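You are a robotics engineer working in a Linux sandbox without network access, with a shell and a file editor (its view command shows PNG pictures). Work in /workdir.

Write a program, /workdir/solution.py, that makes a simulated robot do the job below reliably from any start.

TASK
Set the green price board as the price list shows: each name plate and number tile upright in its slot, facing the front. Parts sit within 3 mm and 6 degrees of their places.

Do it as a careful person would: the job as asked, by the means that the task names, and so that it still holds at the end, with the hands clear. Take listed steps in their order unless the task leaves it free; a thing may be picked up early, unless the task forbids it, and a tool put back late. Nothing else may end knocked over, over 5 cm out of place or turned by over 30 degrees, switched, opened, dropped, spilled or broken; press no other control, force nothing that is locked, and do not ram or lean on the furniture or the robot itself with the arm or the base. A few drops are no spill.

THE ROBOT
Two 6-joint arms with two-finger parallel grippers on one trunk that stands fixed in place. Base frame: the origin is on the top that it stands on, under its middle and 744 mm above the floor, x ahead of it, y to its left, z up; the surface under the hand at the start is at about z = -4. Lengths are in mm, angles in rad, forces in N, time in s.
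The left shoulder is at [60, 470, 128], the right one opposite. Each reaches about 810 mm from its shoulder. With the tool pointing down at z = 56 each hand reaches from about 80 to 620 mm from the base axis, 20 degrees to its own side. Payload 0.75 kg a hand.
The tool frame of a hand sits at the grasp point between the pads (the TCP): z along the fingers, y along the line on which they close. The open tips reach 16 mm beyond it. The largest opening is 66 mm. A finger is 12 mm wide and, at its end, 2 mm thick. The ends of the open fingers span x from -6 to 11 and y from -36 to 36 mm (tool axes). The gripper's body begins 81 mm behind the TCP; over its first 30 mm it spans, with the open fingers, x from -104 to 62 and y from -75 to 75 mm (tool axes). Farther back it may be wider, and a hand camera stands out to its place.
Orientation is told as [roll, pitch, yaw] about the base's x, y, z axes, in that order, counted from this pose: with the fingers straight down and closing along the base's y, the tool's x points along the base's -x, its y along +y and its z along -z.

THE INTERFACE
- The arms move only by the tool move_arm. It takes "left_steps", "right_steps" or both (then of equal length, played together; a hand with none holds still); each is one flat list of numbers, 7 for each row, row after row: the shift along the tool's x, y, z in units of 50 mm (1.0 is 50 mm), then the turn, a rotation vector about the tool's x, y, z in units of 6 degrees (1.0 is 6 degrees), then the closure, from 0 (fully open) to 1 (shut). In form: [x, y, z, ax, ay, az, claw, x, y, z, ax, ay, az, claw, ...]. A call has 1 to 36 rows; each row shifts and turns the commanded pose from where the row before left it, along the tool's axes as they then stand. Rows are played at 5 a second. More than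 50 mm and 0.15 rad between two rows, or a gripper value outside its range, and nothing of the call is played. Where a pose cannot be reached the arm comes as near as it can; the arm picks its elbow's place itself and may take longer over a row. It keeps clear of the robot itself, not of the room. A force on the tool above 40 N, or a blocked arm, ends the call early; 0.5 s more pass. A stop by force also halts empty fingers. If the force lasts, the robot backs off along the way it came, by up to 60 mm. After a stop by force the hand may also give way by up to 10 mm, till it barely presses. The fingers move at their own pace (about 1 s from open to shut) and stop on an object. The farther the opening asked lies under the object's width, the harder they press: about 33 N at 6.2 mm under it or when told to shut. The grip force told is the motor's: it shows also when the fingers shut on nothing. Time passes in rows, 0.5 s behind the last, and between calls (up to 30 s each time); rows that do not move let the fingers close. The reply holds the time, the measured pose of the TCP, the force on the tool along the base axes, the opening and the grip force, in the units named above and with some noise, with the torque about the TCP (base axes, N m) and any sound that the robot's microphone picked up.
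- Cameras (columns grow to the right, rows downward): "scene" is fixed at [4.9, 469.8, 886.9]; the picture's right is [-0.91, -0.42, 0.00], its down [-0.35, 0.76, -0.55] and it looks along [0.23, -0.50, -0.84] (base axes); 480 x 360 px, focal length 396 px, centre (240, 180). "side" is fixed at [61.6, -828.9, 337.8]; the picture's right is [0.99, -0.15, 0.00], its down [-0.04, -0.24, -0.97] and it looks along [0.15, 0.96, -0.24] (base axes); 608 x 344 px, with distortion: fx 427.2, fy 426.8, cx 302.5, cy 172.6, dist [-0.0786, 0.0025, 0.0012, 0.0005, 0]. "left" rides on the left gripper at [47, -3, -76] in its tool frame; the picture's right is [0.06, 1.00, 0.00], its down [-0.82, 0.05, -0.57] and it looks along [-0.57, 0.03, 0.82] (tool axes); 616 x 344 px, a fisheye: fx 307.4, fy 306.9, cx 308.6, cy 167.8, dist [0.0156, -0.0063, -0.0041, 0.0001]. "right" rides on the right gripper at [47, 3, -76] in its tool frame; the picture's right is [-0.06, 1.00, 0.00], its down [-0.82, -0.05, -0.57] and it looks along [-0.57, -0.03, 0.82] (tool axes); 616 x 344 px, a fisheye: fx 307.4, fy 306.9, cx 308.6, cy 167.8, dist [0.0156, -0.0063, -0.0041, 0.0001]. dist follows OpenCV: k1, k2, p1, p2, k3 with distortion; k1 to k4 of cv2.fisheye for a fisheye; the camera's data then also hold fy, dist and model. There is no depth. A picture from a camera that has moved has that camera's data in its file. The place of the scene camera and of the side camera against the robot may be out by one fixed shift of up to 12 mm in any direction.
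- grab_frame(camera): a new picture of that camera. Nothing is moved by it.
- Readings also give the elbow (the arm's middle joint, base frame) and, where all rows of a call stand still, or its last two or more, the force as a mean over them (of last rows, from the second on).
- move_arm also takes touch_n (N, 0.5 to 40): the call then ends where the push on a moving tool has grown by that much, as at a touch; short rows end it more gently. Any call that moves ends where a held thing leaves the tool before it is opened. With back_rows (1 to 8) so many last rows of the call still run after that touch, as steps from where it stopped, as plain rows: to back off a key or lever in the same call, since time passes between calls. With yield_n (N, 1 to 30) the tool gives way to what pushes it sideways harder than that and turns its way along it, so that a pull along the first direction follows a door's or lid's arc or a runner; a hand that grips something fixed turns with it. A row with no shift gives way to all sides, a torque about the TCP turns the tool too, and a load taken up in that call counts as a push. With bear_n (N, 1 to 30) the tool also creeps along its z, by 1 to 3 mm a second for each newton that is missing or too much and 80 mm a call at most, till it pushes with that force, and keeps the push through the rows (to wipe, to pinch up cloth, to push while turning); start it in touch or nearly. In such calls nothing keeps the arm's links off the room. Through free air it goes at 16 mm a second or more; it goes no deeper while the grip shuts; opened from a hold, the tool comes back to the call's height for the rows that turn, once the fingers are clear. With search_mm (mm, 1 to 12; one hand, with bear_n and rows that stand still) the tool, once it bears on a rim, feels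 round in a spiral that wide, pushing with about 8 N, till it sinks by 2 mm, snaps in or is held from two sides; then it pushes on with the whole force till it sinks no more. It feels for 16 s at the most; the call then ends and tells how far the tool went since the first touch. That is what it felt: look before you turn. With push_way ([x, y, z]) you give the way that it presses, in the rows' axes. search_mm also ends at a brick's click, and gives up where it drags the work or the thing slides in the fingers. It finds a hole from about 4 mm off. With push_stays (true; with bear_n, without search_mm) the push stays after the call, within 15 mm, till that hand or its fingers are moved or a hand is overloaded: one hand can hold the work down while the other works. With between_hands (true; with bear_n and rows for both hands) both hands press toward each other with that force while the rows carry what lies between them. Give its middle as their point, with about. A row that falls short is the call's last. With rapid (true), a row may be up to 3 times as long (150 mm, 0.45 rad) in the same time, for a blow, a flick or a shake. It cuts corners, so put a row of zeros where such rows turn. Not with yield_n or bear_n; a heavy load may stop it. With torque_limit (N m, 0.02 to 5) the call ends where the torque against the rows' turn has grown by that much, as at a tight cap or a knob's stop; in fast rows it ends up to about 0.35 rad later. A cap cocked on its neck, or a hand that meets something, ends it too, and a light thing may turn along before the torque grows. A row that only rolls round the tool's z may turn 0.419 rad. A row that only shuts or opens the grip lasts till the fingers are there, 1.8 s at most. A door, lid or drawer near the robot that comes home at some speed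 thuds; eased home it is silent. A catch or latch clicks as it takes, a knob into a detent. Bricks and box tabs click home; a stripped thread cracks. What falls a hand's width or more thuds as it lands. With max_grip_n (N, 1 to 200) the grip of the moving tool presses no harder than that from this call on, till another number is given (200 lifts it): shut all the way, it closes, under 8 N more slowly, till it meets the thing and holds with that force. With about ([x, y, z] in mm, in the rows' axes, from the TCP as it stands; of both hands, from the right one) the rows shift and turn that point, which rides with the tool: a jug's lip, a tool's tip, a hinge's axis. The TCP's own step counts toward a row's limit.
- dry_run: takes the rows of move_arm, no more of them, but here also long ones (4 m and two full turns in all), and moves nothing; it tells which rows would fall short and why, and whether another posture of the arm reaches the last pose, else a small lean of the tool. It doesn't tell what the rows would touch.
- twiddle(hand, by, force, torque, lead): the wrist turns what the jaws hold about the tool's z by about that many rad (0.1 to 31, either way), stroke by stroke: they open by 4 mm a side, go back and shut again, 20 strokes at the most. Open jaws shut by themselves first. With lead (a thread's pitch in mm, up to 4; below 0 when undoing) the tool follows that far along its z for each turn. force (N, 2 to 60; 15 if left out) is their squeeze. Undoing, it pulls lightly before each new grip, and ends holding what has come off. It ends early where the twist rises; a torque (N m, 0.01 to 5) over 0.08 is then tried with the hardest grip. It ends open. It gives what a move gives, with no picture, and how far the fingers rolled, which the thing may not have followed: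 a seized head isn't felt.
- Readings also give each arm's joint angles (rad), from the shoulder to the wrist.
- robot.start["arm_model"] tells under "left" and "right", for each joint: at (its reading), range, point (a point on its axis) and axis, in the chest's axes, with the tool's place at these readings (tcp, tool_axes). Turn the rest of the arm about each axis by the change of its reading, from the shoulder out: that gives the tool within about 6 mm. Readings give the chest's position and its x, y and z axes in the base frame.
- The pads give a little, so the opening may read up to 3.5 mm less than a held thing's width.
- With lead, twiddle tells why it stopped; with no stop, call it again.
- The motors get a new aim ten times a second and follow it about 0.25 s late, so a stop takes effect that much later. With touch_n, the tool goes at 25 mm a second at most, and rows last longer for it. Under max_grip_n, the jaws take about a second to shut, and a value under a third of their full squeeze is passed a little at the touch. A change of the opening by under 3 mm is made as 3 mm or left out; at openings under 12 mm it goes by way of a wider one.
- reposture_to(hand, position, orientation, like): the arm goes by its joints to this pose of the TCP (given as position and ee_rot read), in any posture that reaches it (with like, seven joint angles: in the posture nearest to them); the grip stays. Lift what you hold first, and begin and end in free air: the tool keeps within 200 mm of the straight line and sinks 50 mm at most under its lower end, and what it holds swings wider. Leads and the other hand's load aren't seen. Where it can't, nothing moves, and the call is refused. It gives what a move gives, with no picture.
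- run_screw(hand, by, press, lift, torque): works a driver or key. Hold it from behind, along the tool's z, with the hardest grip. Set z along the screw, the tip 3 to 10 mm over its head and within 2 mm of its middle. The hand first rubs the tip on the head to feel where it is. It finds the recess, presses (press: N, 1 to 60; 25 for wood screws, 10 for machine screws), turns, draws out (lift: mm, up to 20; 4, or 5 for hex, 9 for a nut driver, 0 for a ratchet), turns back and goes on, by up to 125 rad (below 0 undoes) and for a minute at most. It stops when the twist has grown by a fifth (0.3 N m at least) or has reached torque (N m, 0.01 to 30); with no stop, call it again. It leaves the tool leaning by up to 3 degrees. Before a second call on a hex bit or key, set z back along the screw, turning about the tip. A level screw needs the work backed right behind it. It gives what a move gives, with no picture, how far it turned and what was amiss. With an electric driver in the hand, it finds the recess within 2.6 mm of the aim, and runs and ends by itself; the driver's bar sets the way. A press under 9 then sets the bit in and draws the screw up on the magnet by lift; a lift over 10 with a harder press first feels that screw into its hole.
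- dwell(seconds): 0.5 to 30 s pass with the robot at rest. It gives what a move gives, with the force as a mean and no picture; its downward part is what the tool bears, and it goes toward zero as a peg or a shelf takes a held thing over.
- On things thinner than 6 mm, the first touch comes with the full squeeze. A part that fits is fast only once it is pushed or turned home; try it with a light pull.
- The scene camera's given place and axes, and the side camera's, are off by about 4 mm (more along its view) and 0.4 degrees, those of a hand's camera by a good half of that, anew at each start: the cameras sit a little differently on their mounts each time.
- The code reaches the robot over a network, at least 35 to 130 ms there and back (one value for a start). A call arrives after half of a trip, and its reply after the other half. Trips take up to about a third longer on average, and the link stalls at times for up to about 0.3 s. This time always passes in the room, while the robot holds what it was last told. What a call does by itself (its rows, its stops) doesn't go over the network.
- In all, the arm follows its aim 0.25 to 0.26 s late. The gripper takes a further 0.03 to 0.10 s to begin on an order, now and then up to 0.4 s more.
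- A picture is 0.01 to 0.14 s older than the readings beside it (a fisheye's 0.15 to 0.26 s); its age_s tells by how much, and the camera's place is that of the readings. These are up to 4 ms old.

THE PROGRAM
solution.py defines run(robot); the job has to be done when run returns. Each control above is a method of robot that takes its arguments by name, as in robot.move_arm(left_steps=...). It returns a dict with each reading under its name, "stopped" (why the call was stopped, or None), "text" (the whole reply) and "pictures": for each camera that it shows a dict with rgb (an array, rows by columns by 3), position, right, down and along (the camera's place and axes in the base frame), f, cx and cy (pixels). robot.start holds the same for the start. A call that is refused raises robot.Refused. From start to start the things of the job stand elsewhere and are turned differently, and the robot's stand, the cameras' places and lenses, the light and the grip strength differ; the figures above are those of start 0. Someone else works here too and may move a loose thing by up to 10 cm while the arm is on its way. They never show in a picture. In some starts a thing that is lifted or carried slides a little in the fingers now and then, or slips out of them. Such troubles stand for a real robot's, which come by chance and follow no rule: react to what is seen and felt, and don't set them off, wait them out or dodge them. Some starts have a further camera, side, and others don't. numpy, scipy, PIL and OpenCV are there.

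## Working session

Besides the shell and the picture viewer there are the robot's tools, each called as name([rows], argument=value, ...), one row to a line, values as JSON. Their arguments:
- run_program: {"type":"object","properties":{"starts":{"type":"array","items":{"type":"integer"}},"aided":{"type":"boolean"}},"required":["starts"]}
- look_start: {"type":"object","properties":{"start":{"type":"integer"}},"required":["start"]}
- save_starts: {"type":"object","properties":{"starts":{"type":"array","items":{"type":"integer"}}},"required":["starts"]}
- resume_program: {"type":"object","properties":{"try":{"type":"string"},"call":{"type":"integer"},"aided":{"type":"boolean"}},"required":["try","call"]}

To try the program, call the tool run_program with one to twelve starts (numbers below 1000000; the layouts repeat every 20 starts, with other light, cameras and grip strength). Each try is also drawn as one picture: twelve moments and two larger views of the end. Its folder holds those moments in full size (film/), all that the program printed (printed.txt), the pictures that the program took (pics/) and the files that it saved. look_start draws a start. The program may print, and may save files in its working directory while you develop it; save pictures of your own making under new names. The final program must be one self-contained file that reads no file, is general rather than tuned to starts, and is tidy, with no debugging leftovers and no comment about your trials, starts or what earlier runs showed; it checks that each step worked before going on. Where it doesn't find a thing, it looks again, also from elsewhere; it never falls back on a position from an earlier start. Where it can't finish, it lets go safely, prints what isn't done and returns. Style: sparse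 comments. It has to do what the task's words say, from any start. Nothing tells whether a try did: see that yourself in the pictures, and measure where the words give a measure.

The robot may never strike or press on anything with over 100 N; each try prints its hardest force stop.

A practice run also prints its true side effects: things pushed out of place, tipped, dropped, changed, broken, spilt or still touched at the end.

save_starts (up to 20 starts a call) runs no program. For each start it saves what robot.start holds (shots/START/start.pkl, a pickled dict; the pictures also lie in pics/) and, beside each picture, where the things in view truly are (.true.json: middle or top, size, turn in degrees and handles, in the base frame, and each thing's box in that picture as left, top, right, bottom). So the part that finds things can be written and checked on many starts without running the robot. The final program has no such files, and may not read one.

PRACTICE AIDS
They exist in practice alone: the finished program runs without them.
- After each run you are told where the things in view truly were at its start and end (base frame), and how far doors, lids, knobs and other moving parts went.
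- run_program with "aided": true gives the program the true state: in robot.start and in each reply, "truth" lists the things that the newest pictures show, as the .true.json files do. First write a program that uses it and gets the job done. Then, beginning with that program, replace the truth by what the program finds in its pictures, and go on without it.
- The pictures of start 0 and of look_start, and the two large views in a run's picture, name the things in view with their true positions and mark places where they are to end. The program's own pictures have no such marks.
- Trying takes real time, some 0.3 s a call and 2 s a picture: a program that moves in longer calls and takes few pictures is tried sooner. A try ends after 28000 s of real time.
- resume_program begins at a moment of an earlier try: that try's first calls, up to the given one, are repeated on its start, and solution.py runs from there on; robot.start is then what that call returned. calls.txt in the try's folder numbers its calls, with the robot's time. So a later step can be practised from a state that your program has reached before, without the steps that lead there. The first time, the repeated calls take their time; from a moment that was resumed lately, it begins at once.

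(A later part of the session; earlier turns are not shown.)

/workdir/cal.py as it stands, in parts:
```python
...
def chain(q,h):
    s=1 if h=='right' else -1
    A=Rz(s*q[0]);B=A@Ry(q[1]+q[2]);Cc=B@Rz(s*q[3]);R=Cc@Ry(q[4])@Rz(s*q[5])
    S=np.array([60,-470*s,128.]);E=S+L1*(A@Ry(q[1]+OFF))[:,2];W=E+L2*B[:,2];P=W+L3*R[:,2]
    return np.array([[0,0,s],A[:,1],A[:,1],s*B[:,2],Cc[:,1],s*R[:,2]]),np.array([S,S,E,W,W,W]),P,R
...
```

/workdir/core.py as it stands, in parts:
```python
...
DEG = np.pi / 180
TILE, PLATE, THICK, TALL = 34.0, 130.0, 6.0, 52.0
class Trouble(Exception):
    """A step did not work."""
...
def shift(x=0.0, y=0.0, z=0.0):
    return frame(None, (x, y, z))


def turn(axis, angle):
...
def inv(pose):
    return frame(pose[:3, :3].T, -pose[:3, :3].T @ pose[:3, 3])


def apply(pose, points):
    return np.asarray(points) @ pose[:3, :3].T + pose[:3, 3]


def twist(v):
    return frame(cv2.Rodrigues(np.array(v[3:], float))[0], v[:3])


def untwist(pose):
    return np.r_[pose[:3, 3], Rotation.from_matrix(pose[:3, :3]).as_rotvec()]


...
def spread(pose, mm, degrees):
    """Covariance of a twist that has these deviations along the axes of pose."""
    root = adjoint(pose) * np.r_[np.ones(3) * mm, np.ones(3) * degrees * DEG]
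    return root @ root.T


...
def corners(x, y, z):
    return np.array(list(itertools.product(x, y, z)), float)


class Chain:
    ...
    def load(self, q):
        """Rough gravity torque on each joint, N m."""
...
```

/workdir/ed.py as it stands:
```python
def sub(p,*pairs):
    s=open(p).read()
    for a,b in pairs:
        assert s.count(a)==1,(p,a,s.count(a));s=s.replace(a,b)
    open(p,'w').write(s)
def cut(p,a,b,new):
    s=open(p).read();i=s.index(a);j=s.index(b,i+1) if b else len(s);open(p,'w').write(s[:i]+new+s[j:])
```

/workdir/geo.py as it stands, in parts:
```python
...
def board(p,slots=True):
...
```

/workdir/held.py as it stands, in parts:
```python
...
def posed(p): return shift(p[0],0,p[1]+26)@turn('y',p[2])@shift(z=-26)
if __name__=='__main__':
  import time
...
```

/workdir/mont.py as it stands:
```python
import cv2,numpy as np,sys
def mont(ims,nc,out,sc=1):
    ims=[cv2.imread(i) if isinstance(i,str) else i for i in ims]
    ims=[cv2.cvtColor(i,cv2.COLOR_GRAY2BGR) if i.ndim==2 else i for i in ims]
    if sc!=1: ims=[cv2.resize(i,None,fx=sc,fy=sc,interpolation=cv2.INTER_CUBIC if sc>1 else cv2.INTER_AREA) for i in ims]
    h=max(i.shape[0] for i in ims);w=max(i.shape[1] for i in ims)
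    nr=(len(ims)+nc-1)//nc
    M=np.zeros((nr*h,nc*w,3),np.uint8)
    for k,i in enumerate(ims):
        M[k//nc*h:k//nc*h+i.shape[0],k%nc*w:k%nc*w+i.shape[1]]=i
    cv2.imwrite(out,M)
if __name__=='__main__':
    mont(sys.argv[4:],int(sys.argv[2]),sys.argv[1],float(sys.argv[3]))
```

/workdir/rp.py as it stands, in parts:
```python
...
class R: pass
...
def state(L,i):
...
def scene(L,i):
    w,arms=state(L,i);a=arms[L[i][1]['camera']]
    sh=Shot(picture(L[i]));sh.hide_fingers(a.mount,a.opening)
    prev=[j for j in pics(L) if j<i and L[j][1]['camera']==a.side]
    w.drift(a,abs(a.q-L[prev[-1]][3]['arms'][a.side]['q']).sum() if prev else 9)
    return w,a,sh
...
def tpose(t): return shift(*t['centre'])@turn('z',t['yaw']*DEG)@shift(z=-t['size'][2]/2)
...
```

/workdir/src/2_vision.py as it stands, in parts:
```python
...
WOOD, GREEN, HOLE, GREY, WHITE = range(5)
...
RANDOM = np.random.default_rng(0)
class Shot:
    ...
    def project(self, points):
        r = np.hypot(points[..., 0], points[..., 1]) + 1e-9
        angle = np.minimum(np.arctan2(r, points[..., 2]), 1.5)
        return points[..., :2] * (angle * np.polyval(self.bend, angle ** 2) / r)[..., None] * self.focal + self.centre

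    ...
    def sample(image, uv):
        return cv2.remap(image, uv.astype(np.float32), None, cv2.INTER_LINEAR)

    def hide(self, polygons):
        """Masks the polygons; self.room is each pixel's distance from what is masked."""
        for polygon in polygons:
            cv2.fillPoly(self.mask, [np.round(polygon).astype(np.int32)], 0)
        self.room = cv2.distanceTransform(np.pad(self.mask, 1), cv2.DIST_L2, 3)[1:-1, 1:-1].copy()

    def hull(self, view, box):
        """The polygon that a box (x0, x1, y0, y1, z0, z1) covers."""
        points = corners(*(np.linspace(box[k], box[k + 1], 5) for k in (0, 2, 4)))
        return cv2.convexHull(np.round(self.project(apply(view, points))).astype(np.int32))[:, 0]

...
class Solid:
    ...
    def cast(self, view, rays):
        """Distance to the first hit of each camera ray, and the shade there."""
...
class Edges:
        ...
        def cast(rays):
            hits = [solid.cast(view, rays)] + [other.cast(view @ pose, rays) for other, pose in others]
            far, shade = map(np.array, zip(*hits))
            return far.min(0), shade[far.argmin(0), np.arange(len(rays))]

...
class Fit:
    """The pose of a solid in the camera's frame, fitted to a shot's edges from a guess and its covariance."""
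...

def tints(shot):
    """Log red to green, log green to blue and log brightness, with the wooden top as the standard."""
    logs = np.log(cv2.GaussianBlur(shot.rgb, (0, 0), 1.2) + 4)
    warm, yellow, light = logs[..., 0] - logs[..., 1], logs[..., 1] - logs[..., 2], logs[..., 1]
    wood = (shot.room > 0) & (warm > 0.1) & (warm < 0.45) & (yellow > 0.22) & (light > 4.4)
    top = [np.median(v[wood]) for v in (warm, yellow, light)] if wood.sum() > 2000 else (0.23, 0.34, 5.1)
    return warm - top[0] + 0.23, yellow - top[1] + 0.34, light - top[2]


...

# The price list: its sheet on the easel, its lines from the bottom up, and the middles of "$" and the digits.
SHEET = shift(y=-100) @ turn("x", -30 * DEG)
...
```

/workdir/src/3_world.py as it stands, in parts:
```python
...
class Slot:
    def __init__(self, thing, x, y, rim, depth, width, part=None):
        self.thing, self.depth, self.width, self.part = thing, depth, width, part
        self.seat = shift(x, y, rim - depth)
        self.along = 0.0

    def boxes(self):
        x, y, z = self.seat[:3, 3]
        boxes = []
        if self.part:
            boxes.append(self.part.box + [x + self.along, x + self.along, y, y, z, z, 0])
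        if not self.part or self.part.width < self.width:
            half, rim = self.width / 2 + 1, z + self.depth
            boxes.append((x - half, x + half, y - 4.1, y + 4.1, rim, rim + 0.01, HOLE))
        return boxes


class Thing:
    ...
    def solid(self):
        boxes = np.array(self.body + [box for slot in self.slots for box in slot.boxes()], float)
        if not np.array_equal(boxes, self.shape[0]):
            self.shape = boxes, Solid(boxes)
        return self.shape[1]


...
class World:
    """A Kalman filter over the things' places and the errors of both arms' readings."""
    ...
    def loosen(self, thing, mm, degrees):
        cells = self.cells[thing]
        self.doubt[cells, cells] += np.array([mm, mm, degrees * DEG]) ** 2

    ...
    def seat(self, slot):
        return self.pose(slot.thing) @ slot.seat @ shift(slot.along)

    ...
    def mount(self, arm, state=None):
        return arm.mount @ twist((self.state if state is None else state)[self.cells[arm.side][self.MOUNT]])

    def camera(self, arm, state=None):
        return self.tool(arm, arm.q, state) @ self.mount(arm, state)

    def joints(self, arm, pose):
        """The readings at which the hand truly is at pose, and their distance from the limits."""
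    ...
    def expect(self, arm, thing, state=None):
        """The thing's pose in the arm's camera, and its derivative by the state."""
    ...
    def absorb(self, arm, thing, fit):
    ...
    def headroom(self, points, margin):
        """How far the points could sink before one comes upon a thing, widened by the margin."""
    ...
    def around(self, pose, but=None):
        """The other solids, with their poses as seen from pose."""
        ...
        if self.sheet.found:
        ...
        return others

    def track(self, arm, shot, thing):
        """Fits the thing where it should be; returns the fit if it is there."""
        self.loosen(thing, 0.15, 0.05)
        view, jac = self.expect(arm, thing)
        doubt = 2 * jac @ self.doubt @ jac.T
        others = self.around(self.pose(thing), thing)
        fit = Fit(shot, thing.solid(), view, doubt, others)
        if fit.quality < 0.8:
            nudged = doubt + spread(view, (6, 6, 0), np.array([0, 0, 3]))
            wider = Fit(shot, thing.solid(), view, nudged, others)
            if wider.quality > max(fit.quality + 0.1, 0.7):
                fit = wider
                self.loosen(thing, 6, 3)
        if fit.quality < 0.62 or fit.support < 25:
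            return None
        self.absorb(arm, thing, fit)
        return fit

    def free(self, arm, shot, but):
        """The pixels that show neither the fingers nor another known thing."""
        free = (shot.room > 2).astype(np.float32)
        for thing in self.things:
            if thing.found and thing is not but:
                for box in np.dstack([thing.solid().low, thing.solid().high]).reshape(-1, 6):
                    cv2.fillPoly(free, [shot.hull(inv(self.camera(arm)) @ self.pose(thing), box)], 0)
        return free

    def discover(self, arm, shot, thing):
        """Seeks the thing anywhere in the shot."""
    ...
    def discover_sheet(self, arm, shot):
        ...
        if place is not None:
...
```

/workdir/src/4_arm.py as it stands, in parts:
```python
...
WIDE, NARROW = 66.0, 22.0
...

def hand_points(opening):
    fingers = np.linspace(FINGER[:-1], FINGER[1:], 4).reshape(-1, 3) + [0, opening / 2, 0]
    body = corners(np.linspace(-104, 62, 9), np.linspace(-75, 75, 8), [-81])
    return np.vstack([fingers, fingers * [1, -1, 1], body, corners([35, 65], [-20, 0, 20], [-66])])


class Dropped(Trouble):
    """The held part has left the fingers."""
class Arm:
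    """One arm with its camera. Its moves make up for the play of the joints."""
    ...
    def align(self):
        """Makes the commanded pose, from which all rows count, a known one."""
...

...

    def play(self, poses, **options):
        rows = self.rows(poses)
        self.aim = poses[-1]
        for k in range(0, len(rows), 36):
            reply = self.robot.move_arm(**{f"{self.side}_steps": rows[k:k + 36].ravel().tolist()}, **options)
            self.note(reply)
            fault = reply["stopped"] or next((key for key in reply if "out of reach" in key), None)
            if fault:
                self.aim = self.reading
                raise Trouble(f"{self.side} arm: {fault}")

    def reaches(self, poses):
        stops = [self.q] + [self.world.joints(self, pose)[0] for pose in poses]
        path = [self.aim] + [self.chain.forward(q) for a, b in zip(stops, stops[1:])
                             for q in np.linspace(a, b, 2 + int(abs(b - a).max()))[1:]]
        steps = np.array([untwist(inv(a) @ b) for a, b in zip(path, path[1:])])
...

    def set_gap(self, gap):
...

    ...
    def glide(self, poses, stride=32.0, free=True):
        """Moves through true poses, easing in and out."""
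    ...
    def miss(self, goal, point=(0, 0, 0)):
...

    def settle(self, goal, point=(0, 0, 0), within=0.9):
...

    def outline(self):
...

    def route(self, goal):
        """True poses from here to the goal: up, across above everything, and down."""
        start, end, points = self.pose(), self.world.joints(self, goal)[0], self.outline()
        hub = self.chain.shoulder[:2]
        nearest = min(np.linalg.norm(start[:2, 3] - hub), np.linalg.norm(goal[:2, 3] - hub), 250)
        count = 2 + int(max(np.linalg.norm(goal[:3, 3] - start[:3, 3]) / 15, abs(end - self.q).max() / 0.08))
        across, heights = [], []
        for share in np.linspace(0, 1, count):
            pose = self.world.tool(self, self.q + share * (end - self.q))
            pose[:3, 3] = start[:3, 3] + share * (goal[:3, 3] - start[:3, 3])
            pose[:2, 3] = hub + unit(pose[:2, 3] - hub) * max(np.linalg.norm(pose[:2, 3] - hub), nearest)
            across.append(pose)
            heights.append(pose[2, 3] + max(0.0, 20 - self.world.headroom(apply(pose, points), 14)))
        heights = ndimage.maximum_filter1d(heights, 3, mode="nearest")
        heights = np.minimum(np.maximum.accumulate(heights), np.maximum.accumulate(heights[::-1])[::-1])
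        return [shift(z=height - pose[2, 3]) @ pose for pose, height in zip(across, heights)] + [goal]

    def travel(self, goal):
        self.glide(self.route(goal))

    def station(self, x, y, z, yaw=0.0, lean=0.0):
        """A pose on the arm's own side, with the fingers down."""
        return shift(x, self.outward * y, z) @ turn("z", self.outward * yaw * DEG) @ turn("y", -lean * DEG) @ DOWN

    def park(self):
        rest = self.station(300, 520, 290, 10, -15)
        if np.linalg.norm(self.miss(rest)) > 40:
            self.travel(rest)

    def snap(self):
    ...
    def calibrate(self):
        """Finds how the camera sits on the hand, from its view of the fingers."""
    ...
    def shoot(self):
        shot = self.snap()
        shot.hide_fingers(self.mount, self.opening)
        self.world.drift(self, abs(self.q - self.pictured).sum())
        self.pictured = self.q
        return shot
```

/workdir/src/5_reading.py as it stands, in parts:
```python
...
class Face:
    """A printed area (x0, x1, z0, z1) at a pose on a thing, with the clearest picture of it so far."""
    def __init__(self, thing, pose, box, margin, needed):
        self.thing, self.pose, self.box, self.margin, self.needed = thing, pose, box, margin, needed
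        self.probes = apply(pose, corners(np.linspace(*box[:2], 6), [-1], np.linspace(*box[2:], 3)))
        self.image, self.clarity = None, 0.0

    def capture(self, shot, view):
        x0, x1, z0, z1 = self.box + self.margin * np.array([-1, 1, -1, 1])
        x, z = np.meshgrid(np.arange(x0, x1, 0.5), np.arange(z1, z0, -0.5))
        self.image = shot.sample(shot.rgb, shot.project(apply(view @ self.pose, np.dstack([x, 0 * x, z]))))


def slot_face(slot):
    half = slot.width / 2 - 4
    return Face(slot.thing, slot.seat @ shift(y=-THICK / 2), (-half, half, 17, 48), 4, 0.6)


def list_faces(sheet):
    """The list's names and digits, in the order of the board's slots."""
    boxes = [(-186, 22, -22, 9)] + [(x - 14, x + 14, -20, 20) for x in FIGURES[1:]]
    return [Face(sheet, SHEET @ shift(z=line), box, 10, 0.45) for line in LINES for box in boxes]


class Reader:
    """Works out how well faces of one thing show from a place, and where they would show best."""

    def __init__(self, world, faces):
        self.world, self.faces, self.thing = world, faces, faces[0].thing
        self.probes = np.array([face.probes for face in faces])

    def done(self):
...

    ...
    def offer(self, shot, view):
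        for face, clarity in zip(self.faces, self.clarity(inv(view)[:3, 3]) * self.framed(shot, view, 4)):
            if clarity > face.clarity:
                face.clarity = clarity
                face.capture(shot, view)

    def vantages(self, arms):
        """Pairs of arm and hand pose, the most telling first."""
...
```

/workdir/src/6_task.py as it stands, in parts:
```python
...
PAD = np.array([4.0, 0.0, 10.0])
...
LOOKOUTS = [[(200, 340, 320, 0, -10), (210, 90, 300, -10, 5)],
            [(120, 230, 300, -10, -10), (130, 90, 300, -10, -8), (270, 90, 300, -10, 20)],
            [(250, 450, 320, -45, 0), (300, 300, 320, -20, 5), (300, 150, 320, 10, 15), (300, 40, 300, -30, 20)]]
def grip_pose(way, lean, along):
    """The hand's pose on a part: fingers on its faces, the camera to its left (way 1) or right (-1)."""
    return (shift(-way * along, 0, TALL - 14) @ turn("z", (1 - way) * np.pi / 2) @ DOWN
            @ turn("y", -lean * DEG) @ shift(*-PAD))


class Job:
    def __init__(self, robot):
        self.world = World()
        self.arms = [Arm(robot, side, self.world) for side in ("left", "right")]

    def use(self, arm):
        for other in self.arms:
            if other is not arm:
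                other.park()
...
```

View /workdir/v/m.png

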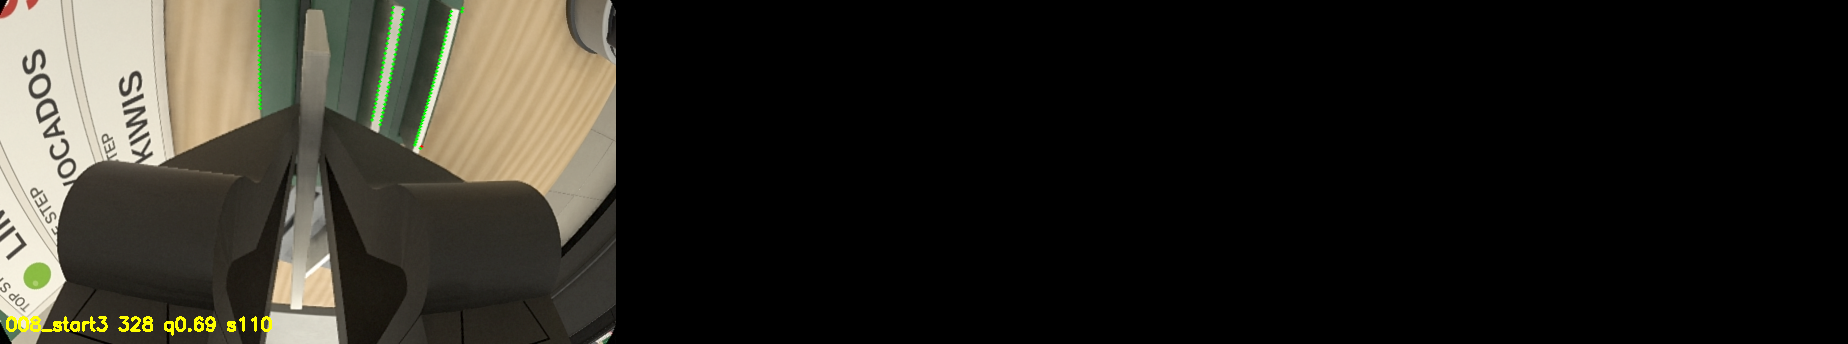

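```bash
cd /workdir && cat > e.py <<'E'
from ed import *
p='src/2_vision.py'
sub(p,('''def tints(shot):''','''def slid(x, z, angle):
    """A part's move within its own plane."""
    return shift(x, 0, z + TALL / 2) @ turn("y", angle) @ shift(z=-TALL / 2)


def edge_on(shot, view, width, foot_shows):
    """How far (x, z, angle) a part that is seen edge on lies from its view, and how well it shows."""
    half = width / 2 * np.sign(inv(view)[0, 3])
    bends = np.array([(half, 0, 0), (half, 0, TALL), (-half, 0, TALL)])
    spine = np.vstack([np.linspace(bends[0], bends[1], 14)[1 if foot_shows else 6:-1],
                       np.linspace(bends[1], bends[2], 14)[1:-1]])
    across = np.array([0, THICK / 2, 0]) * np.sign(view[0, 1])
    ends = (bends[:, None] + np.outer([-0.4, 0, 0.4], across)).reshape(-1, 3)
    points = np.vstack([ends, spine - across, spine + across]) - [0, 0, TALL / 2]
    red = shot.linear[..., 0]
    level = cv2.GaussianBlur(red, (0, 0), 4) + 0.004

    def score(tries, blur):
        right, down = (np.tanh(2 * blur * ndimage.gaussian_filter(red, blur, order) / level) for order in ((0, 1), (1, 0)))
        turns = Rotation.from_euler("y", tries[:, 2:]).as_matrix().transpose(0, 2, 1)
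        middles = np.insert(tries[:, :2], 1, 0, axis=1) + [0, 0, TALL / 2]
        uv = shot.project(apply(view, points @ turns + middles[:, None]))
        foot, near, far = shot.sample(down, uv[:, :9]).reshape(-1, 3, 3).mean(2).T
        left, right = shot.sample(right, uv[:, 9:]).reshape(len(tries), 2, -1).mean(2).T
        apart = uv[:, 4, 1] - uv[:, 1, 1] > 3 * blur + 2
        return foot * apart * foot_shows + abs(near) + np.maximum(far / 2, -far) + 1.5 * (left - right)

    found = []
    for scale, blurs in ((1, (2, 1.4, 1, 1)), (7, (6, 4, 2.8, 2, 1.4, 1, 1))):
        sigma, tries = scale * np.array([1, 1, DEG]), RANDOM.normal(size=(3000, 3))
        for blur in blurs:
            scores = score(tries * sigma, blur) - 0.03 * ((tries ** 2).sum(1) + scale)
            best = tries[np.argsort(-scores)[:60]]
            tries = np.vstack([best, np.repeat(best, 30, axis=0) + RANDOM.normal(0, 0.3 * blur / scale, (1800, 3))])
        found.append((best[0] * sigma, scores.max()))
    return max(found, key=lambda entry: entry[1])


def tints(shot):'''))

p='src/3_world.py'
sub(p,('''        self.along = 0.0
''','''        self.askew = None
'''),('[x + self.along, x + self.along, y','[x, x, y'),
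('''        boxes = []
        if self.part:
            boxes.append(self.part.box + [x, x, y, y, z, z, 0])
        if not self.part or self.part.width < self.width:
            half, rim = self.width / 2 + 1, z + self.depth
            boxes.append((x - half, x + half, y - 4.1, y + 4.1, rim, rim + 0.01, HOLE))
        return boxes
''','''        half = self.width / 2 + 1
        box = self.part.box if self.part else (-half, half, -4.1, 4.1, self.depth, self.depth + 0.01, HOLE)
        return box + np.array([x, x, y, y, z, z, 0])
'''),('def boxes(self)','def box(self)'),('[box for slot in self.slots for box in slot.boxes()]','[slot.box() for slot in self.slots]'),
(' @ shift(slot.along)',''))
cut(p,'    def track(','    def free','''    def track(self, arm, shot, thing):
        """Fits the thing where it should be. Where it should show well and doesn't, it counts as lost."""
        self.loosen(thing, 0.15, 0.05)
        view, jac = self.expect(arm, thing)
        doubt = 2 * jac @ self.doubt @ jac.T
        others = self.around(self.pose(thing), thing)
        fit = Fit(shot, thing.solid(), view, doubt, others)
        if fit.quality < 0.78:
            wider = Fit(shot, thing.solid(), view, doubt + spread(view, (4, 4, 0), np.array([0, 0, 2])), others)
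            if wider.quality > max(fit.quality + 0.12, 0.75):
                fit = wider
                self.loosen(thing, 4, 2)
        if fit.quality < 0.62 or fit.support < 25:
            thing.found = fit.quality > 0.45 or fit.edges.weight.sum() < 120
            return None
        self.absorb(arm, thing, fit)
        return fit

''')

p='src/4_arm.py'
sub(p,('''            if fault:
                self.aim = self.reading
                raise Trouble(f"{self.side} arm: {fault}")
''','''            if fault:
                self.aim = self.reading
            if self.part and (self.opening < 2 or "left the" in str(fault)):
                self.part = None
                raise Dropped("it slipped from the fingers")
            if fault:
                raise Trouble(f"{self.side} arm: {fault}")
'''),('def play(self, poses, **options)','def play(self, poses)'),('}, **options)','})'),
('''            heights.append(pose[2, 3] + max(0.0, 20 - self.world.headroom(apply(pose, points), 14)))
''','''            room = self.world.headroom(apply(pose, points), 14)
            if min(share, 1 - share) * np.linalg.norm((goal - start)[:2, 3]) > 40:
                room = min(room, apply(pose, points)[:, 2].min() - self.world.level - 130)
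            heights.append(pose[2, 3] + max(0.0, 20 - room))
'''),
('''        self.pictured = self.q
        return shot
''','''        self.pictured = self.q
        if self.part:
            shot.hide([shot.hull(inv(self.world.mount(self)) @ self.hold, self.part.box + [-2, 2, -1, 1, 0, 0, 0])])
        return shot
'''),
('''    def travel(self, goal):
        self.glide(self.route(goal))
''','''    def travel(self, goal):
        self.glide(self.route(goal))

    def rise(self, by, stride=12.0):
        self.glide([shift(z=by) @ self.pose()], stride, free=False)

    def peer(self, pose):
        """A picture from the pose, with the fingers out of the way unless they hold something."""
        self.gap = 0.0 if self.part else WIDE
        self.travel(pose)
        return self.shoot()
'''))

p='src/5_reading.py'
sub(p,('''        self.image = shot.sample(shot.rgb, shot.project(apply(view @ self.pose, np.dstack([x, 0 * x, z]))))
''','''        self.image = shot.sample(shot.rgb, shot.project(apply(view @ self.pose, np.dstack([x, 0 * x, z]))))
        grey = np.log(self.image[..., 1] + 4)
        ink = cv2.GaussianBlur(1 - np.exp(grey - ndimage.grey_closing(cv2.GaussianBlur(grey, (0, 0), 2), 41)), (0, 0), 1)
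        core = (slice(2 * self.margin, -2 * self.margin),) * 2
        strokes, count = ndimage.label(ink > max(0.5 * np.percentile(ink[core], 97), 0.15))
        whole = np.bincount(strokes.ravel())
        kept = (np.bincount(strokes[core].ravel(), minlength=count + 1) > 0.6 * whole) & (whole > 60)
        rows, columns = np.nonzero(kept[strokes] & (strokes > 0))
        if len(rows):
            crop = ink[rows.min():rows.max() + 1, columns.min():columns.max() + 1]
            size = (120, 24) if x1 - x0 > 60 else (24, 32)
            self.letters = cv2.GaussianBlur(cv2.resize(crop, size, interpolation=cv2.INTER_AREA), (0, 0), 1.2)
            self.middle = np.array([x[0, [columns.min(), columns.max()]].mean(), z[[rows.min(), rows.max()], 0].mean()])
        return len(rows) > 0

    def likeness(self, other):
        if self.letters is None or other.letters is None or self.letters.shape != other.letters.shape:
            return 0.0
        return np.corrcoef(self.letters.ravel(), other.letters.ravel())[0, 1]
'''),
('''    def capture(self, shot, view):
''','''    def capture(self, shot, view):
        """Keeps the lettering, cut out and brought to a standard size, and its middle on the face."""
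'''),
('self.image, self.clarity = None, 0.0','self.letters, self.middle, self.clarity = None, None, 0.0'),
('''    half = slot.width / 2 - 4
    return Face(slot.thing, slot.seat @ shift(y=-THICK / 2), (-half, half, 17, 48), 4, 0.6)
''','''    box = (-13, 13, 17, 48) if slot.width == TILE else (-30, 61, 17, 48)
    return Face(slot.thing, slot.seat @ shift(y=-THICK / 2), box, 4, 0.6)
'''),('(-186, 22, -22, 9)','(-133, 22, -22, 9)'),
('''            if clarity > face.clarity:
                face.clarity = clarity
                face.capture(shot, view)
''','''            if clarity > face.clarity and face.capture(shot, view):
                face.clarity = clarity
'''))

p='src/6_task.py'
sub(p,('TALL - 14','TALL - 20'))
cut(p,'class Job:',None,'''def near_end(hold):
    """Which end of a held part is on the camera's side: 1 for its right, -1 for its left."""
    return np.sign(hold[0, 0])


def entering(part, near, along, across, height, slant):
    """A part's pose over its seat, with its near bottom corner thus displaced and leading the way."""
    corner = near * part.width / 2
    angle = slant * (6 if part.width == TILE else 2.5) * DEG
    return shift(corner + near * along, across, height) @ turn("y", near * angle) @ shift(-corner)


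class Job:
    def __init__(self, robot):
        self.world = World()
        self.arms = [Arm(robot, side, self.world) for side in ("left", "right")]
        self.slots = [slot for thing in self.world.things for slot in thing.slots]
        self.wanted = {}

    def use(self, arm):
        for other in self.arms:
            if other is not arm:
                other.park()

    def ease(self, arm, pose):
        """How comfortably the arm holds a pose; below zero it cannot."""
        leeway = self.world.joints(arm, pose)[1]
        near = apply(pose, np.vstack([BODY, [0, 0, 0], [0, 0, -200]]))[:, :2]
        return min(leeway - 0.08, (np.linalg.norm(near - arm.chain.shoulder[:2], axis=1).min() - 45) / 200,
                   (np.linalg.norm(near, axis=1).min() - 45) / 100,
                   (self.world.headroom(apply(pose, BODY), 6) - 4) / 50)

    def prepare(self):
        for arm in self.arms:
            arm.align()
            arm.rise(max(0.0, 280 - arm.pose()[2, 3]), 32)
            arm.park()
            arm.calibrate()

    def missing(self):
        return [thing.name for thing in (*self.world.things, self.world.sheet) if not thing.found]

    def survey(self):
        """Looks over the table from more and more places, until everything is found."""
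        for lookouts in LOOKOUTS:
            for arm in self.arms if self.missing() else ():
                self.use(arm)
                for lookout in lookouts:
                    self.scan(arm, arm.peer(arm.station(*lookout)))
        if self.missing():
            raise Trouble("not found: " + ", ".join(self.missing()))

    def scan(self, arm, shot):
        """Brings the places up to date; returns the things that the shot confirms."""
        world = self.world
        seen = [thing for thing in world.things if thing.found and world.track(arm, shot, thing)]
        if arm.pose()[2, 3] > 200:
            seen += [thing for thing in world.things if not thing.found and world.discover(arm, shot, thing)]
        if world.board.found and arm.pose()[2, 3] > 170 and world.discover_sheet(arm, shot):
            seen.append(world.sheet)
        return seen

    def read(self, faces):
        """Takes pictures until each of the faces has been seen clearly."""
        world, reader, used = self.world, Reader(self.world, faces), [np.full(3, np.inf)]
        while not reader.done() and len(used) < 7:
            self.survey()
            views = ((arm, pose) for arm, pose in reader.vantages(self.arms)
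                     if np.linalg.norm(pose[:3, 3] - used, axis=1).min() > 30 and self.ease(arm, pose) > 0.1
                     and world.headroom(apply(pose, hand_points(WIDE)), 25) > 25)
            arm, pose = next(((arm, pose) for arm, pose in itertools.islice(views, 20) if arm.reaches([pose])), (0, 0))
            if not arm:
                break
            self.use(arm)
            shot = arm.peer(pose)
            used.append(pose[:3, 3])
            self.scan(arm, shot)
            if reader.thing.found:
                reader.offer(shot, inv(world.camera(arm)) @ world.pose(reader.thing))
        return faces

    def choose(self):
        """Gives each slot of the board the part whose lettering matches the list."""
        world = self.world
        stock = world.plates.slots + world.tiles.slots
        for _ in range(3):
            self.survey()
            listed = self.read(list_faces(world.sheet))
            for holder in (world.plates, world.tiles):
                for slot, face in zip(holder.slots, self.read([slot_face(slot) for slot in holder.slots])):
                    slot.part.face = face
            likeness = np.array([[face.likeness(slot.part.face) for slot in stock] for face in listed])
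            pairs = zip(*linear_sum_assignment(-likeness))
            self.wanted = {world.board.slots[i]: stock[k].part for i, k in pairs if likeness[i, k] > 0.78}
            if len(self.wanted) == len(listed):
                break
            world.sheet.found = False

    def docking(self, slot, part, hold):
        """The hand's outermost poses while it puts the part into the slot."""
        seat, near = self.world.seat(slot), near_end(hold)
        return [seat @ pose @ inv(hold) for pose in (shift(z=70), entering(part, near, 0, 0, 8, 1), np.eye(4))]

    def plans(self, source, target):
        """The arms and grips that suit both slots, the best first."""
        part, plans = source.part, []
        stand = self.world.seat(source) @ (np.eye(4) if source.askew is None else source.askew)
        for arm, way, lean in itertools.product(self.arms, (1, -1), range(-40, 41, 5)):
            grip = grip_pose(way, lean, max(0.0, part.width / 2 - 22))
            poses = [shift(z=z) @ stand @ grip for z in (75, 0)] + self.docking(target, part, inv(grip))
            ease = min(self.ease(arm, pose) for pose in poses)
            roll = max(abs(self.world.joints(arm, pose)[0][5]) for pose in poses[1:3])
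            if ease > 0:
                plans.append((min(ease, 0.4) - 0.01 * abs(lean) - 0.03 * roll, arm, grip, poses))
        return [plan[1:] for plan in sorted(plans, key=lambda plan: -plan[0])]

    def plan(self, source, target):
        for arm, grip, poses in self.plans(source, target)[:16]:
            if arm.reaches(poses):
                return arm, grip
        raise Trouble("out of reach")

    def look(self, arm, thing, must=False):
        """A picture from where the hand is, which has to agree with the known places."""
        shot = arm.shoot()
        seen = [other for other in self.world.things if self.world.track(arm, shot, other)]
        if must and thing not in seen:
            thing.found = False
        if self.missing():
            raise Trouble("no longer there: " + ", ".join(self.missing()))
        return shot

    def check_hold(self, arm, shot):
        """Corrects how the part sits in the fingers; returns by about how many mm."""
        world, pose = self.world, arm.pose() @ arm.hold
        view = inv(world.camera(arm)) @ pose
        foot = apply(view, [(near_end(arm.hold) * (arm.part.width / 2 + 2), 0, 0)])
        if any(solid.cast(view @ at, foot)[0] < 1 for solid, at in world.around(pose)):
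            return 0.0
        slide, showing = edge_on(shot, view, arm.part.width, True)
        if showing < 1.8:
            return 0.0
        arm.hold = arm.hold @ slid(*slide)
        return np.linalg.norm(slide * [1, 1, 40])

    def take(self, arm, slot, grip):
        def above(height):
            return shift(z=height) @ self.world.seat(slot) @ askew @ grip

        askew = np.eye(4) if slot.askew is None else slot.askew
        arm.gap = WIDE
        arm.travel(above(80))
        self.look(arm, slot.thing, must=True)
        arm.gap = NARROW
        arm.glide([above(34)], 15)
        self.look(arm, slot.thing)
        arm.glide([above(28), above(0)], 12)
        if np.linalg.norm(arm.miss(above(0), PAD)) > 7:
            raise Trouble("the fingers met something")
        arm.settle(above(0), PAD)
        arm.set_gap(0.0)
        if abs(arm.opening - THICK + 0.5) > 2.5:
            arm.set_gap(NARROW)
            slot.thing.found = False
            raise Trouble("the fingers missed it")
        off = untwist(inv(arm.pose()) @ above(0))
        arm.part, arm.hold = slot.part, twist(off * [1, 0, 1, 0, 1, 0]) @ inv(grip)
        slot.part = slot.askew = None
        arm.rise(25, 8)

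    def put(self, arm, slot):
        """Dips the near corner into the slot, draws it against the slot's end and lowers the rest."""
        def at(*entry):
            return self.world.seat(slot) @ entering(part, near, *entry) @ inv(arm.hold)

        def corner():
            return apply(arm.hold, (near * part.width / 2, 0, 0))

        def height():
            return apply(inv(self.world.seat(slot)) @ arm.pose(), corner())[2]

        part, near, rim = arm.part, near_end(arm.hold), slot.depth
        for across in (0, 1.5, -1.5, 0):
            arm.travel(at(part.width / 5 + 8, -10, 68, 0))
            self.check_hold(arm, self.look(arm, slot.thing, must=True))
            if min(self.ease(arm, pose) for pose in self.docking(slot, part, arm.hold)) < -0.06:
                raise Trouble("out of reach")
            arm.glide([at(-3, across, 60, 0.3), at(-3.5, across, rim + 9, 1)], 14)
            arm.settle(at(-3.5, across, rim + 9, 1), corner(), 2)
            self.check_hold(arm, self.look(arm, slot.thing))
            arm.settle(at(-3.5, across, rim + 4, 1), corner())
            arm.glide([at(-3.5, across, rim - 3, 1), at(2, across / 2, rim - 4, 1), at(2, 0, rim - 7, 0.6)], 2.5, False)
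            if height() < rim - 4.5:
                break
            arm.rise(55)
        else:
            raise Trouble("it does not enter its slot")
        arm.glide([at(1, 0, 1.5, 0.15)], 3, False)
        arm.part, slot.part = None, part
        arm.set_gap(18.0)
        arm.rise(45)
        self.check_seat(arm, slot)

    def check_seat(self, arm, slot):
        shot = self.look(arm, slot.thing)
        slide, _ = edge_on(shot, inv(self.world.camera(arm)) @ self.world.seat(slot), slot.width, False)
        if (abs(slide) > [3, 3, 4 * DEG]).any():
            slot.askew = slid(*slide)
            raise Trouble("it is not seated")

    def fill(self, slot):
        part = self.wanted[slot]
        self.survey()
        arm = next((arm for arm in self.arms if arm.part is part), None)
        if not arm:
            source = next((other for other in self.slots if other.part is part), None)
            if not source:
                raise Trouble("it is lost")
            arm, grip = self.plan(source, slot)
            self.use(arm)
            self.take(arm, source, grip)
        self.use(arm)
        self.put(arm, slot)

    def undone(self):
        return [slot for slot in self.world.board.slots
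                if slot not in self.wanted or slot.part is not self.wanted[slot] or slot.askew is not None]

    def turn_of(self, slot):
        """Tiles before plates, the lowest step first, and on a step towards the camera of the hand that fills it."""
        source = next((other for other in self.slots if other.part is self.wanted[slot]), None)
        plans = self.plans(source, slot) if source else []
        return slot.width, slot.seat[2, 3], slot.seat[0, 3] * (near_end(inv(plans[0][1])) if plans else 1)

    def back_off(self):
        for arm in self.arms:
            with contextlib.suppress(Trouble):
                room = self.world.headroom(apply(arm.pose(), arm.outline()), 10)
                if room < 15:
                    arm.rise(20 - room)

    def work(self):
        self.prepare()
        self.choose()
        for slot in sorted(self.wanted, key=self.turn_of):
            for _ in range(4):
                try:
                    self.fill(slot)
                    break
                except Trouble as trouble:
                    self.trouble(slot, trouble)
                    self.back_off()

    def trouble(self, slot, trouble):
        print(self.slots.index(slot), trouble)
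''')
sub('src/4_arm.py',('''def hand_points(opening):''','''BODY = np.vstack([corners(np.linspace(-104, 62, 12), np.linspace(-75, 75, 11), [-81]), corners([35, 65], [-20, 0, 20], [-66])])


def hand_points(opening):'''),('''    body = corners(np.linspace(-104, 62, 9), np.linspace(-75, 75, 8), [-81])
''',''),('body, corners([35, 65], [-20, 0, 20], [-66])])','BODY])'),('0.003])\n\n\nBODY','0.003])\nBODY'))
E
python3 e.py; python3 build.py; python3 -c "
import json;d=json.load(open(__import__('glob').glob('shots/15/pics/*scene.true.json')[0]));print(str(d)[:600])"; sed -n 1,25p t_disc.py
```

```text
{'time_s': 0.0, 'things': [{'name': 'price board', 'centre': [304.0, 65.0, 56.0], 'size': [324.0, 150.0, 120.0], 'yaw': 93.0, 'tilt': 0, 'foot_top_z': [-4.0, 116.0], 'box': [191, 162, 273, 238]}, {'name': 'kiwi name plate', 'centre': [362.0, 368.0, 59.0], 'size': [130.0, 6.0, 52.0], 'yaw': -88.0, 'tilt': 0, 'foot_top_z': [33.0, 85.0], 'box': [133, 212, 166, 242]}, {'name': 'number zero tile', 'centre': [223.0, -179.0, 29.0], 'size': [34.0, 6.0, 52.0], 'yaw': -94.0, 'tilt': 0, 'foot_top_z': [3.0, 55.0], 'box': [285, 166, 293, 178]}, {'name': 'number seven tile', 'centre': [312.0, -231.0, 49.0],
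import pickle,time,sys
from core import *
import core
np.set_printoptions(suppress=True,precision=1,linewidth=170)
class A: pass
def rp(r,h): return frame(Rotation.from_euler('xyz',r[h+'_ee_rot']).as_matrix()@np.diag([-1.,1,-1]),r[h+'_position'])
for s in map(int,sys.argv[1:]):
    L=pickle.load(open(f'runs/004_start{s}/log.pkl','rb'));st=L[0][3];tr={}
    for e in L:
        for t in e[3].get('truth',[]): tr[t['name']]=t
    arms={}
    for h in('left','right'):
        a=A();a.side=h;a.chain=Chain(st['arm_model'][h],st['chest position']);sh=Shot(st['pictures'][h]);a.mount,q=fit_mount(inv(rp(st,h))@sh.told_pose,[(sh,st[h+'_opening'])]);arms[h]=a
    n=-1
    for k,h,T,r in L:
        if k!='pic': last=r;continue
        n+=1
        if n not in (0,1,2,3,7,8): continue
        a=arms[h];a.q=a.chain.inverse(rp(last,h));sh=Shot(r['pictures'][h]);sh.hide_fingers(a.mount,last[h+'_opening']);o=[];t0=time.time()
        for j in range(4):
            w=World();t=w.things[j];f=w.discover(a,sh,t)
            if f:
                x=w.state[w.cells[t]];u=tr.get(t.name)
                o.append(f"{t.name[:7]} q{f.quality:.2f} s{f.support:.0f} "+(f"e{np.hypot(*(x[:2]-u['centre'][:2])):.0f}/{(x[2]/DEG-u['yaw']+180)%360-180:.0f}" if u else str(x*[1,1,57])))
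        print(s,n,' | '.join(o),round(time.time()-t0))
```

```bash
cd /workdir && cat > lay.py <<'E'
from rp import *
import json
NAMES='zero zero one two three four five five six seven eight nine'.split()
PAIRS=[(1,s,t) for s,t in ((0,1),(9,2),(6,3),(2,5),(5,6),(10,7),(1,9),(7,10),(11,11))]+[(2,s,t) for s,t in ((3,0),(0,4),(1,8))]
def layout(k):
    r=R();r.start=pickle.load(open(f'shots/{k}/start.pkl','rb'));job=Job(r);w=job.world;tr={}
    for f in glob.glob(f'shots/{k}/pics/*.true.json'):
        for t in json.load(open(f))['things']: tr[t['name']]=t
    def put(t,P): w.put(t,(P[0,3],P[1,3],np.arctan2(P[1,0],P[0,0])))
    put(w.board,tpose(tr['price board']));put(w.sheet,tpose(tr['price list']))
    w.state[60]=tr['price board']['foot_top_z'][0]
    for i,n in enumerate(NAMES):
        if n not in('zero','five') and f'number {n} tile' in tr: put(w.tiles,tpose(tr[f'number {n} tile'])@inv(w.tiles.slots[i].seat))
    for i,n in enumerate('avocado lime lemon kiwi'.split()):
        if f'{n} name plate' in tr: put(w.plates,tpose(tr[f'{n} name plate'])@inv(w.plates.slots[i].seat))
    return job
if __name__=='__main__':
  for k in range(20):
    job=layout(k);w=job.world;o=[]
    for h,s,t in PAIRS:
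        P=job.plans(w.things[h].slots[s],w.board.slots[t])
        if P:
            a,g,poses=P[0];n=near_end(inv(g));o.append(f"{a.side[0]}{n:+.0f}/{-n*np.arcsin(g[0,2])/DEG:.0f}/{min(job.ease(a,p) for p in poses):.2f}".replace('0.','.'))
        else: o.append('NONE')
    print(k,' '.join(o))
E
time python3 lay.py
```

```text
0 r+1/-0/.52 r+1/-0/.70 r+1/-0/.65 r+1/-0/.48 r+1/-0/.64 r+1/-0/.71 r+1/10/.49 r+1/-0/.45 r+1/-0/.57 l-1/0/.81 l-1/0/.40 l-1/0/.56
1 r+1/-0/.42 r+1/-0/.63 r+1/-0/.44 r+1/-0/.42 r+1/-0/.65 r+1/-0/.53 r+1/5/.43 r+1/-0/.22 r+1/-0/.35 l-1/0/.77 l+1/-0/.38 l-1/0/.46Traceback (most recent call last):
  File "/workdir/lay.py", line 19, in <module>
    job=layout(k);w=job.world;o=[]
  File "/workdir/lay.py", line 10, in layout
    put(w.board,tpose(tr['price board']));put(w.sheet,tpose(tr['price list']))
                                                            ~~^^^^^^^^^^^^^^
KeyError: 'price list'

real	0m5.679s
user	0m5.809s
sys	0m0.067s
```

```bash
cd /workdir && sed -i "s/put(w.sheet,tpose(tr\['price list'\]))/put(w.sheet,tpose(tr['price list']) if 'price list' in tr else shift(tr['price board']['centre'][0]+240)@turn('z',-1.57))/" lay.py && time python3 lay.py | sed 's/-0\//0\//g'
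```

```text
0 r+1/0/.52 r+1/0/.70 r+1/0/.65 r+1/0/.48 r+1/0/.64 r+1/0/.71 r+1/10/.49 r+1/0/.45 r+1/0/.57 l-1/0/.81 l-1/0/.40 l-1/0/.56
1 r+1/0/.42 r+1/0/.63 r+1/0/.44 r+1/0/.42 r+1/0/.65 r+1/0/.53 r+1/5/.43 r+1/0/.22 r+1/0/.35 l-1/0/.77 l+1/0/.38 l-1/0/.46
2 r+1/0/.52 r+1/0/.57 r+1/0/.76 r+1/0/.51 r+1/0/.66 r+1/0/.73 r+1/5/.45 r+1/0/.52 r+1/0/.60 l-1/0/.70 l-1/0/.71 l-1/0/.52
3 r+1/0/.51 r+1/0/.68 r+1/0/.76 r+1/0/.45 r+1/0/.64 r+1/0/.71 r+1/10/.40 r+1/0/.46 r+1/0/.55 l-1/0/.73 l-1/0/.13 l-1/0/.36
4 r+1/0/.46 r+1/0/.62 r+1/0/.72 r+1/10/.46 r+1/0/.53 r+1/0/.61 r+1/25/.34 r-1/-10/.41 r+1/0/.37 l-1/0/.75 l-1/0/.35 l-1/0/.58
5 r+1/0/.58 r+1/0/.75 r+1/0/.75 r+1/0/.53 r+1/0/.66 r+1/0/.72 r+1/5/.41 r+1/0/.50 r+1/0/.58 l-1/0/.78 l+1/0/.29 l+1/0/.40
6 r+1/0/.41 r+1/0/.58 r+1/0/.68 r+1/10/.37 r+1/0/.49 r+1/0/.60 r+1/25/.31 r+1/15/.40 r+1/5/.41 l-1/0/.62 l-1/0/.54 l-1/0/.44
7 r+1/0/.37 r+1/0/.56 r+1/0/.68 r+1/10/.40 r+1/0/.51 r+1/0/.63 r-1/-20/.39 r+1/10/.45 r+1/0/.43 l-1/0/.72 l-1/0/.29 l-1/0/.52
8 r+1/0/.66 r+1/0/.77 r+1/0/.58 r+1/0/.46 r+1/0/.70 r+1/0/.74 r+1/0/.40 r+1/0/.42 r+1/0/.60 l-1/0/.66 l-1/0/.35 l-1/0/.43
9 r+1/0/.48 r+1/0/.65 r+1/0/.76 r+1/5/.42 r+1/0/.57 r+1/0/.65 r+1/20/.45 r+1/5/.41 r+1/0/.46 l-1/0/.73 l-1/0/.20 l-1/0/.43
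10 r+1/0/.47 r+1/0/.65 r+1/0/.77 r+1/5/.47 r+1/0/.59 r+1/0/.67 r+1/15/.42 r+1/0/.39 r+1/0/.51 l-1/0/.79 l-1/0/.47 l-1/0/.59
11 r+1/10/.37 r+1/0/.40 r+1/0/.45 r-1/-35/.07 r+1/30/.13 r+1/25/.13 NONE NONE NONE l-1/0/.77 l-1/0/.30 l-1/0/.53
12 r+1/10/.39 r+1/0/.45 r+1/0/.57 r+1/25/.41 r+1/10/.37 r+1/0/.39 r-1/-35/.09 r-1/-30/.40 r-1/-20/.37 l-1/0/.78 l-1/0/.11 l-1/0/.34
13 r+1/10/.40 r+1/0/.67 r+1/0/.59 r+1/5/.47 r+1/0/.58 r+1/0/.66 r+1/15/.37 r+1/0/.35 r+1/0/.48 l-1/0/.56 l-1/0/.34 l-1/0/.35
14 r+1/0/.55 r+1/5/.53 r+1/0/.76 r+1/0/.52 r+1/0/.66 r+1/0/.72 r+1/5/.42 r+1/0/.51 r+1/0/.59 l-1/0/.81 l-1/0/.37 l-1/0/.55
15 NONE NONE NONE r+1/-25/.31 NONE NONE r-1/20/.18 r-1/30/.11 NONE l+1/0/.41 l+1/0/.26 l+1/0/.47
16 r+1/5/.36 r+1/0/.51 r+1/0/.64 r+1/15/.40 r+1/0/.44 r+1/0/.61 r+1/20/.26 r+1/10/.41 r+1/0/.42 l-1/0/.74 l+1/0/.35 l-1/0/.47
17 r+1/0/.51 r+1/0/.67 r+1/0/.57 r+1/5/.39 r+1/0/.59 r+1/0/.66 r+1/15/.35 r+1/5/.42 r+1/0/.47 l-1/0/.77 l+1/0/.21 l-1/0/.35
18 r+1/5/.38 r+1/0/.50 r+1/0/.58 r+1/20/.31 r+1/5/.39 r+1/0/.51 r+1/30/.20 r-1/-20/.38 r+1/15/.44 l-1/0/.73 l-1/0/.72 l-1/0/.57
19 r+1/0/.38 r+1/0/.59 r+1/0/.72 r+1/5/.35 r+1/0/.56 r+1/0/.66 r+1/15/.43 r+1/0/.39 r+1/0/.52 l-1/0/.77 l-1/0/.67 l-1/0/.46
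real	0m51.427s
user	0m51.357s
sys	0m0.161s
```

```bash
cd /workdir && cat > t.py <<'E'
from lay import *
job=layout(15);w=job.world
print([ (t.name,w.state[w.cells[t]]*[1,1,57.3]) for t in w.things+[w.sheet]]);print(job.arms[1].chain.limits.T)
for s,t in((0,1),(6,3),(10,7),(11,11)):
  src,tg=w.tiles.slots[s],w.board.slots[t];a=job.arms[1];print(s,t)
  for way in(1,-1):
    for lean in(-20,0,20):
        g=grip_pose(way,lean,0);poses=[shift(z=z)@w.seat(src)@g for z in(75,0)]+job.docking(tg,src.part,inv(g))
        print(way,lean,np.array([w.joints(a,p)[1] for p in poses]),np.array([w.headroom(apply(p,BODY),6) for p in poses]).round())
E
python3 t.py
```

```text
[('price board', array([304.  ,  65.  ,  93.01])), ('tile holder', array([ 264.93, -250.96,  -94.01])), ('plate holder', array([293.04, 365.59, -88.01])), ('price list', array([498.  ,  42.  , -89.01]))]
[[-3.05 -1.82  0.32 -3.05  0.12 -3.05]
 [ 3.05  1.22  3.11  3.05  2.2   3.05]]
0 1
1 -20 [ 0.61  0.45 -0.12 -0.12 -0.12] [94. 19. 73. 26.  3.]
1 0 [ 0.36  0.36 -0.12 -0.12 -0.12] [136.  61. 115.  48.  45.]
1 20 [ 0.26  0.23 -0.12  0.38  0.25] [75. -0. 90. 20. 20.]
-1 -20 [ 0.65  0.87  0.12 -0.12  0.3 ] [73. -2. 73. 26.  3.]
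-1 0 [ 1.    0.83 -0.12 -0.12 -0.12] [115.  40. 115.  48.  45.]
-1 20 [ 0.73  0.46 -0.12 -0.12 -0.12] [106.  31.  90.  20.  20.]
6 3
1 -20 [ 0.8   0.59 -0.12 -0.12 -0.12] [119.  44.  74.  27.   4.]
1 0 [ 0.66  0.66 -0.12 -0.12 -0.12] [131.  56. 115.  48.  45.]
1 20 [ 0.47  0.42 -0.12 -0.12 -0.12] [106.  31.  90.  20.  20.]
-1 -20 [ 0.71  0.96 -0.12 -0.12 -0.12] [104.  29.  73.  26.   3.]
-1 0 [ 0.98  0.82 -0.12 -0.12 -0.12] [131.  56. 115.  53.  45.]
-1 20 [ 0.82  0.6  -0.12 -0.12 -0.12] [116.  41. 110.  47.  40.]
10 7
1 -20 [ 0.93  0.67 -0.12 -0.12 -0.12] [129.  54. 106.  59.  36.]
1 0 [ 0.76  0.76 -0.12 -0.12 -0.12] [131.  56. 132.  50.  62.]
1 20 [ 0.57  0.52 -0.12 -0.12 -0.12] [106.  31.  97.  35.  27.]
-1 -20 [ 0.68  0.91 -0.12 -0.12 -0.12] [114.  39.  75.  28.   5.]
-1 0 [ 0.94  0.88 -0.12 -0.12 -0.12] [131.  56. 117.  64.  47.]
-1 20 [ 0.93  0.67 -0.12 -0.12 -0.12] [116.  41. 142.  85.  72.]
11 11
1 -20 [ 0.88  0.72 -0.12 -0.12 -0.12] [137.  62. 148. 101.  78.]
1 0 [ 0.89  0.86 -0.12 -0.12 -0.12] [131.  56. 134.  67.  64.]
1 20 [ 0.65  0.59 -0.12 -0.12 -0.12] [106.  31. 129.  52.  59.]
-1 -20 [ 0.72  0.97 -0.12 -0.12 -0.12] [104.  29. 107.  60.  37.]
-1 0 [ 0.95  0.86 -0.12 -0.12 -0.12] [146.  71. 149.  96.  79.]
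-1 20 [ 0.9   0.72 -0.12 -0.12 -0.12] [146.  71. 174. 117. 104.]
```

```bash
cd /workdir && python3 - <<'E'
from rp import *
mont([cv2.resize(cv2.imread(f),(912,600)) for f in ('shots/15/pics/000_scene.png','shots/15/pics/000_side.png','shots/11/pics/000_scene.png','shots/11/pics/000_side.png')],2,'v/m.png')
E
```

```text
(no output)
```

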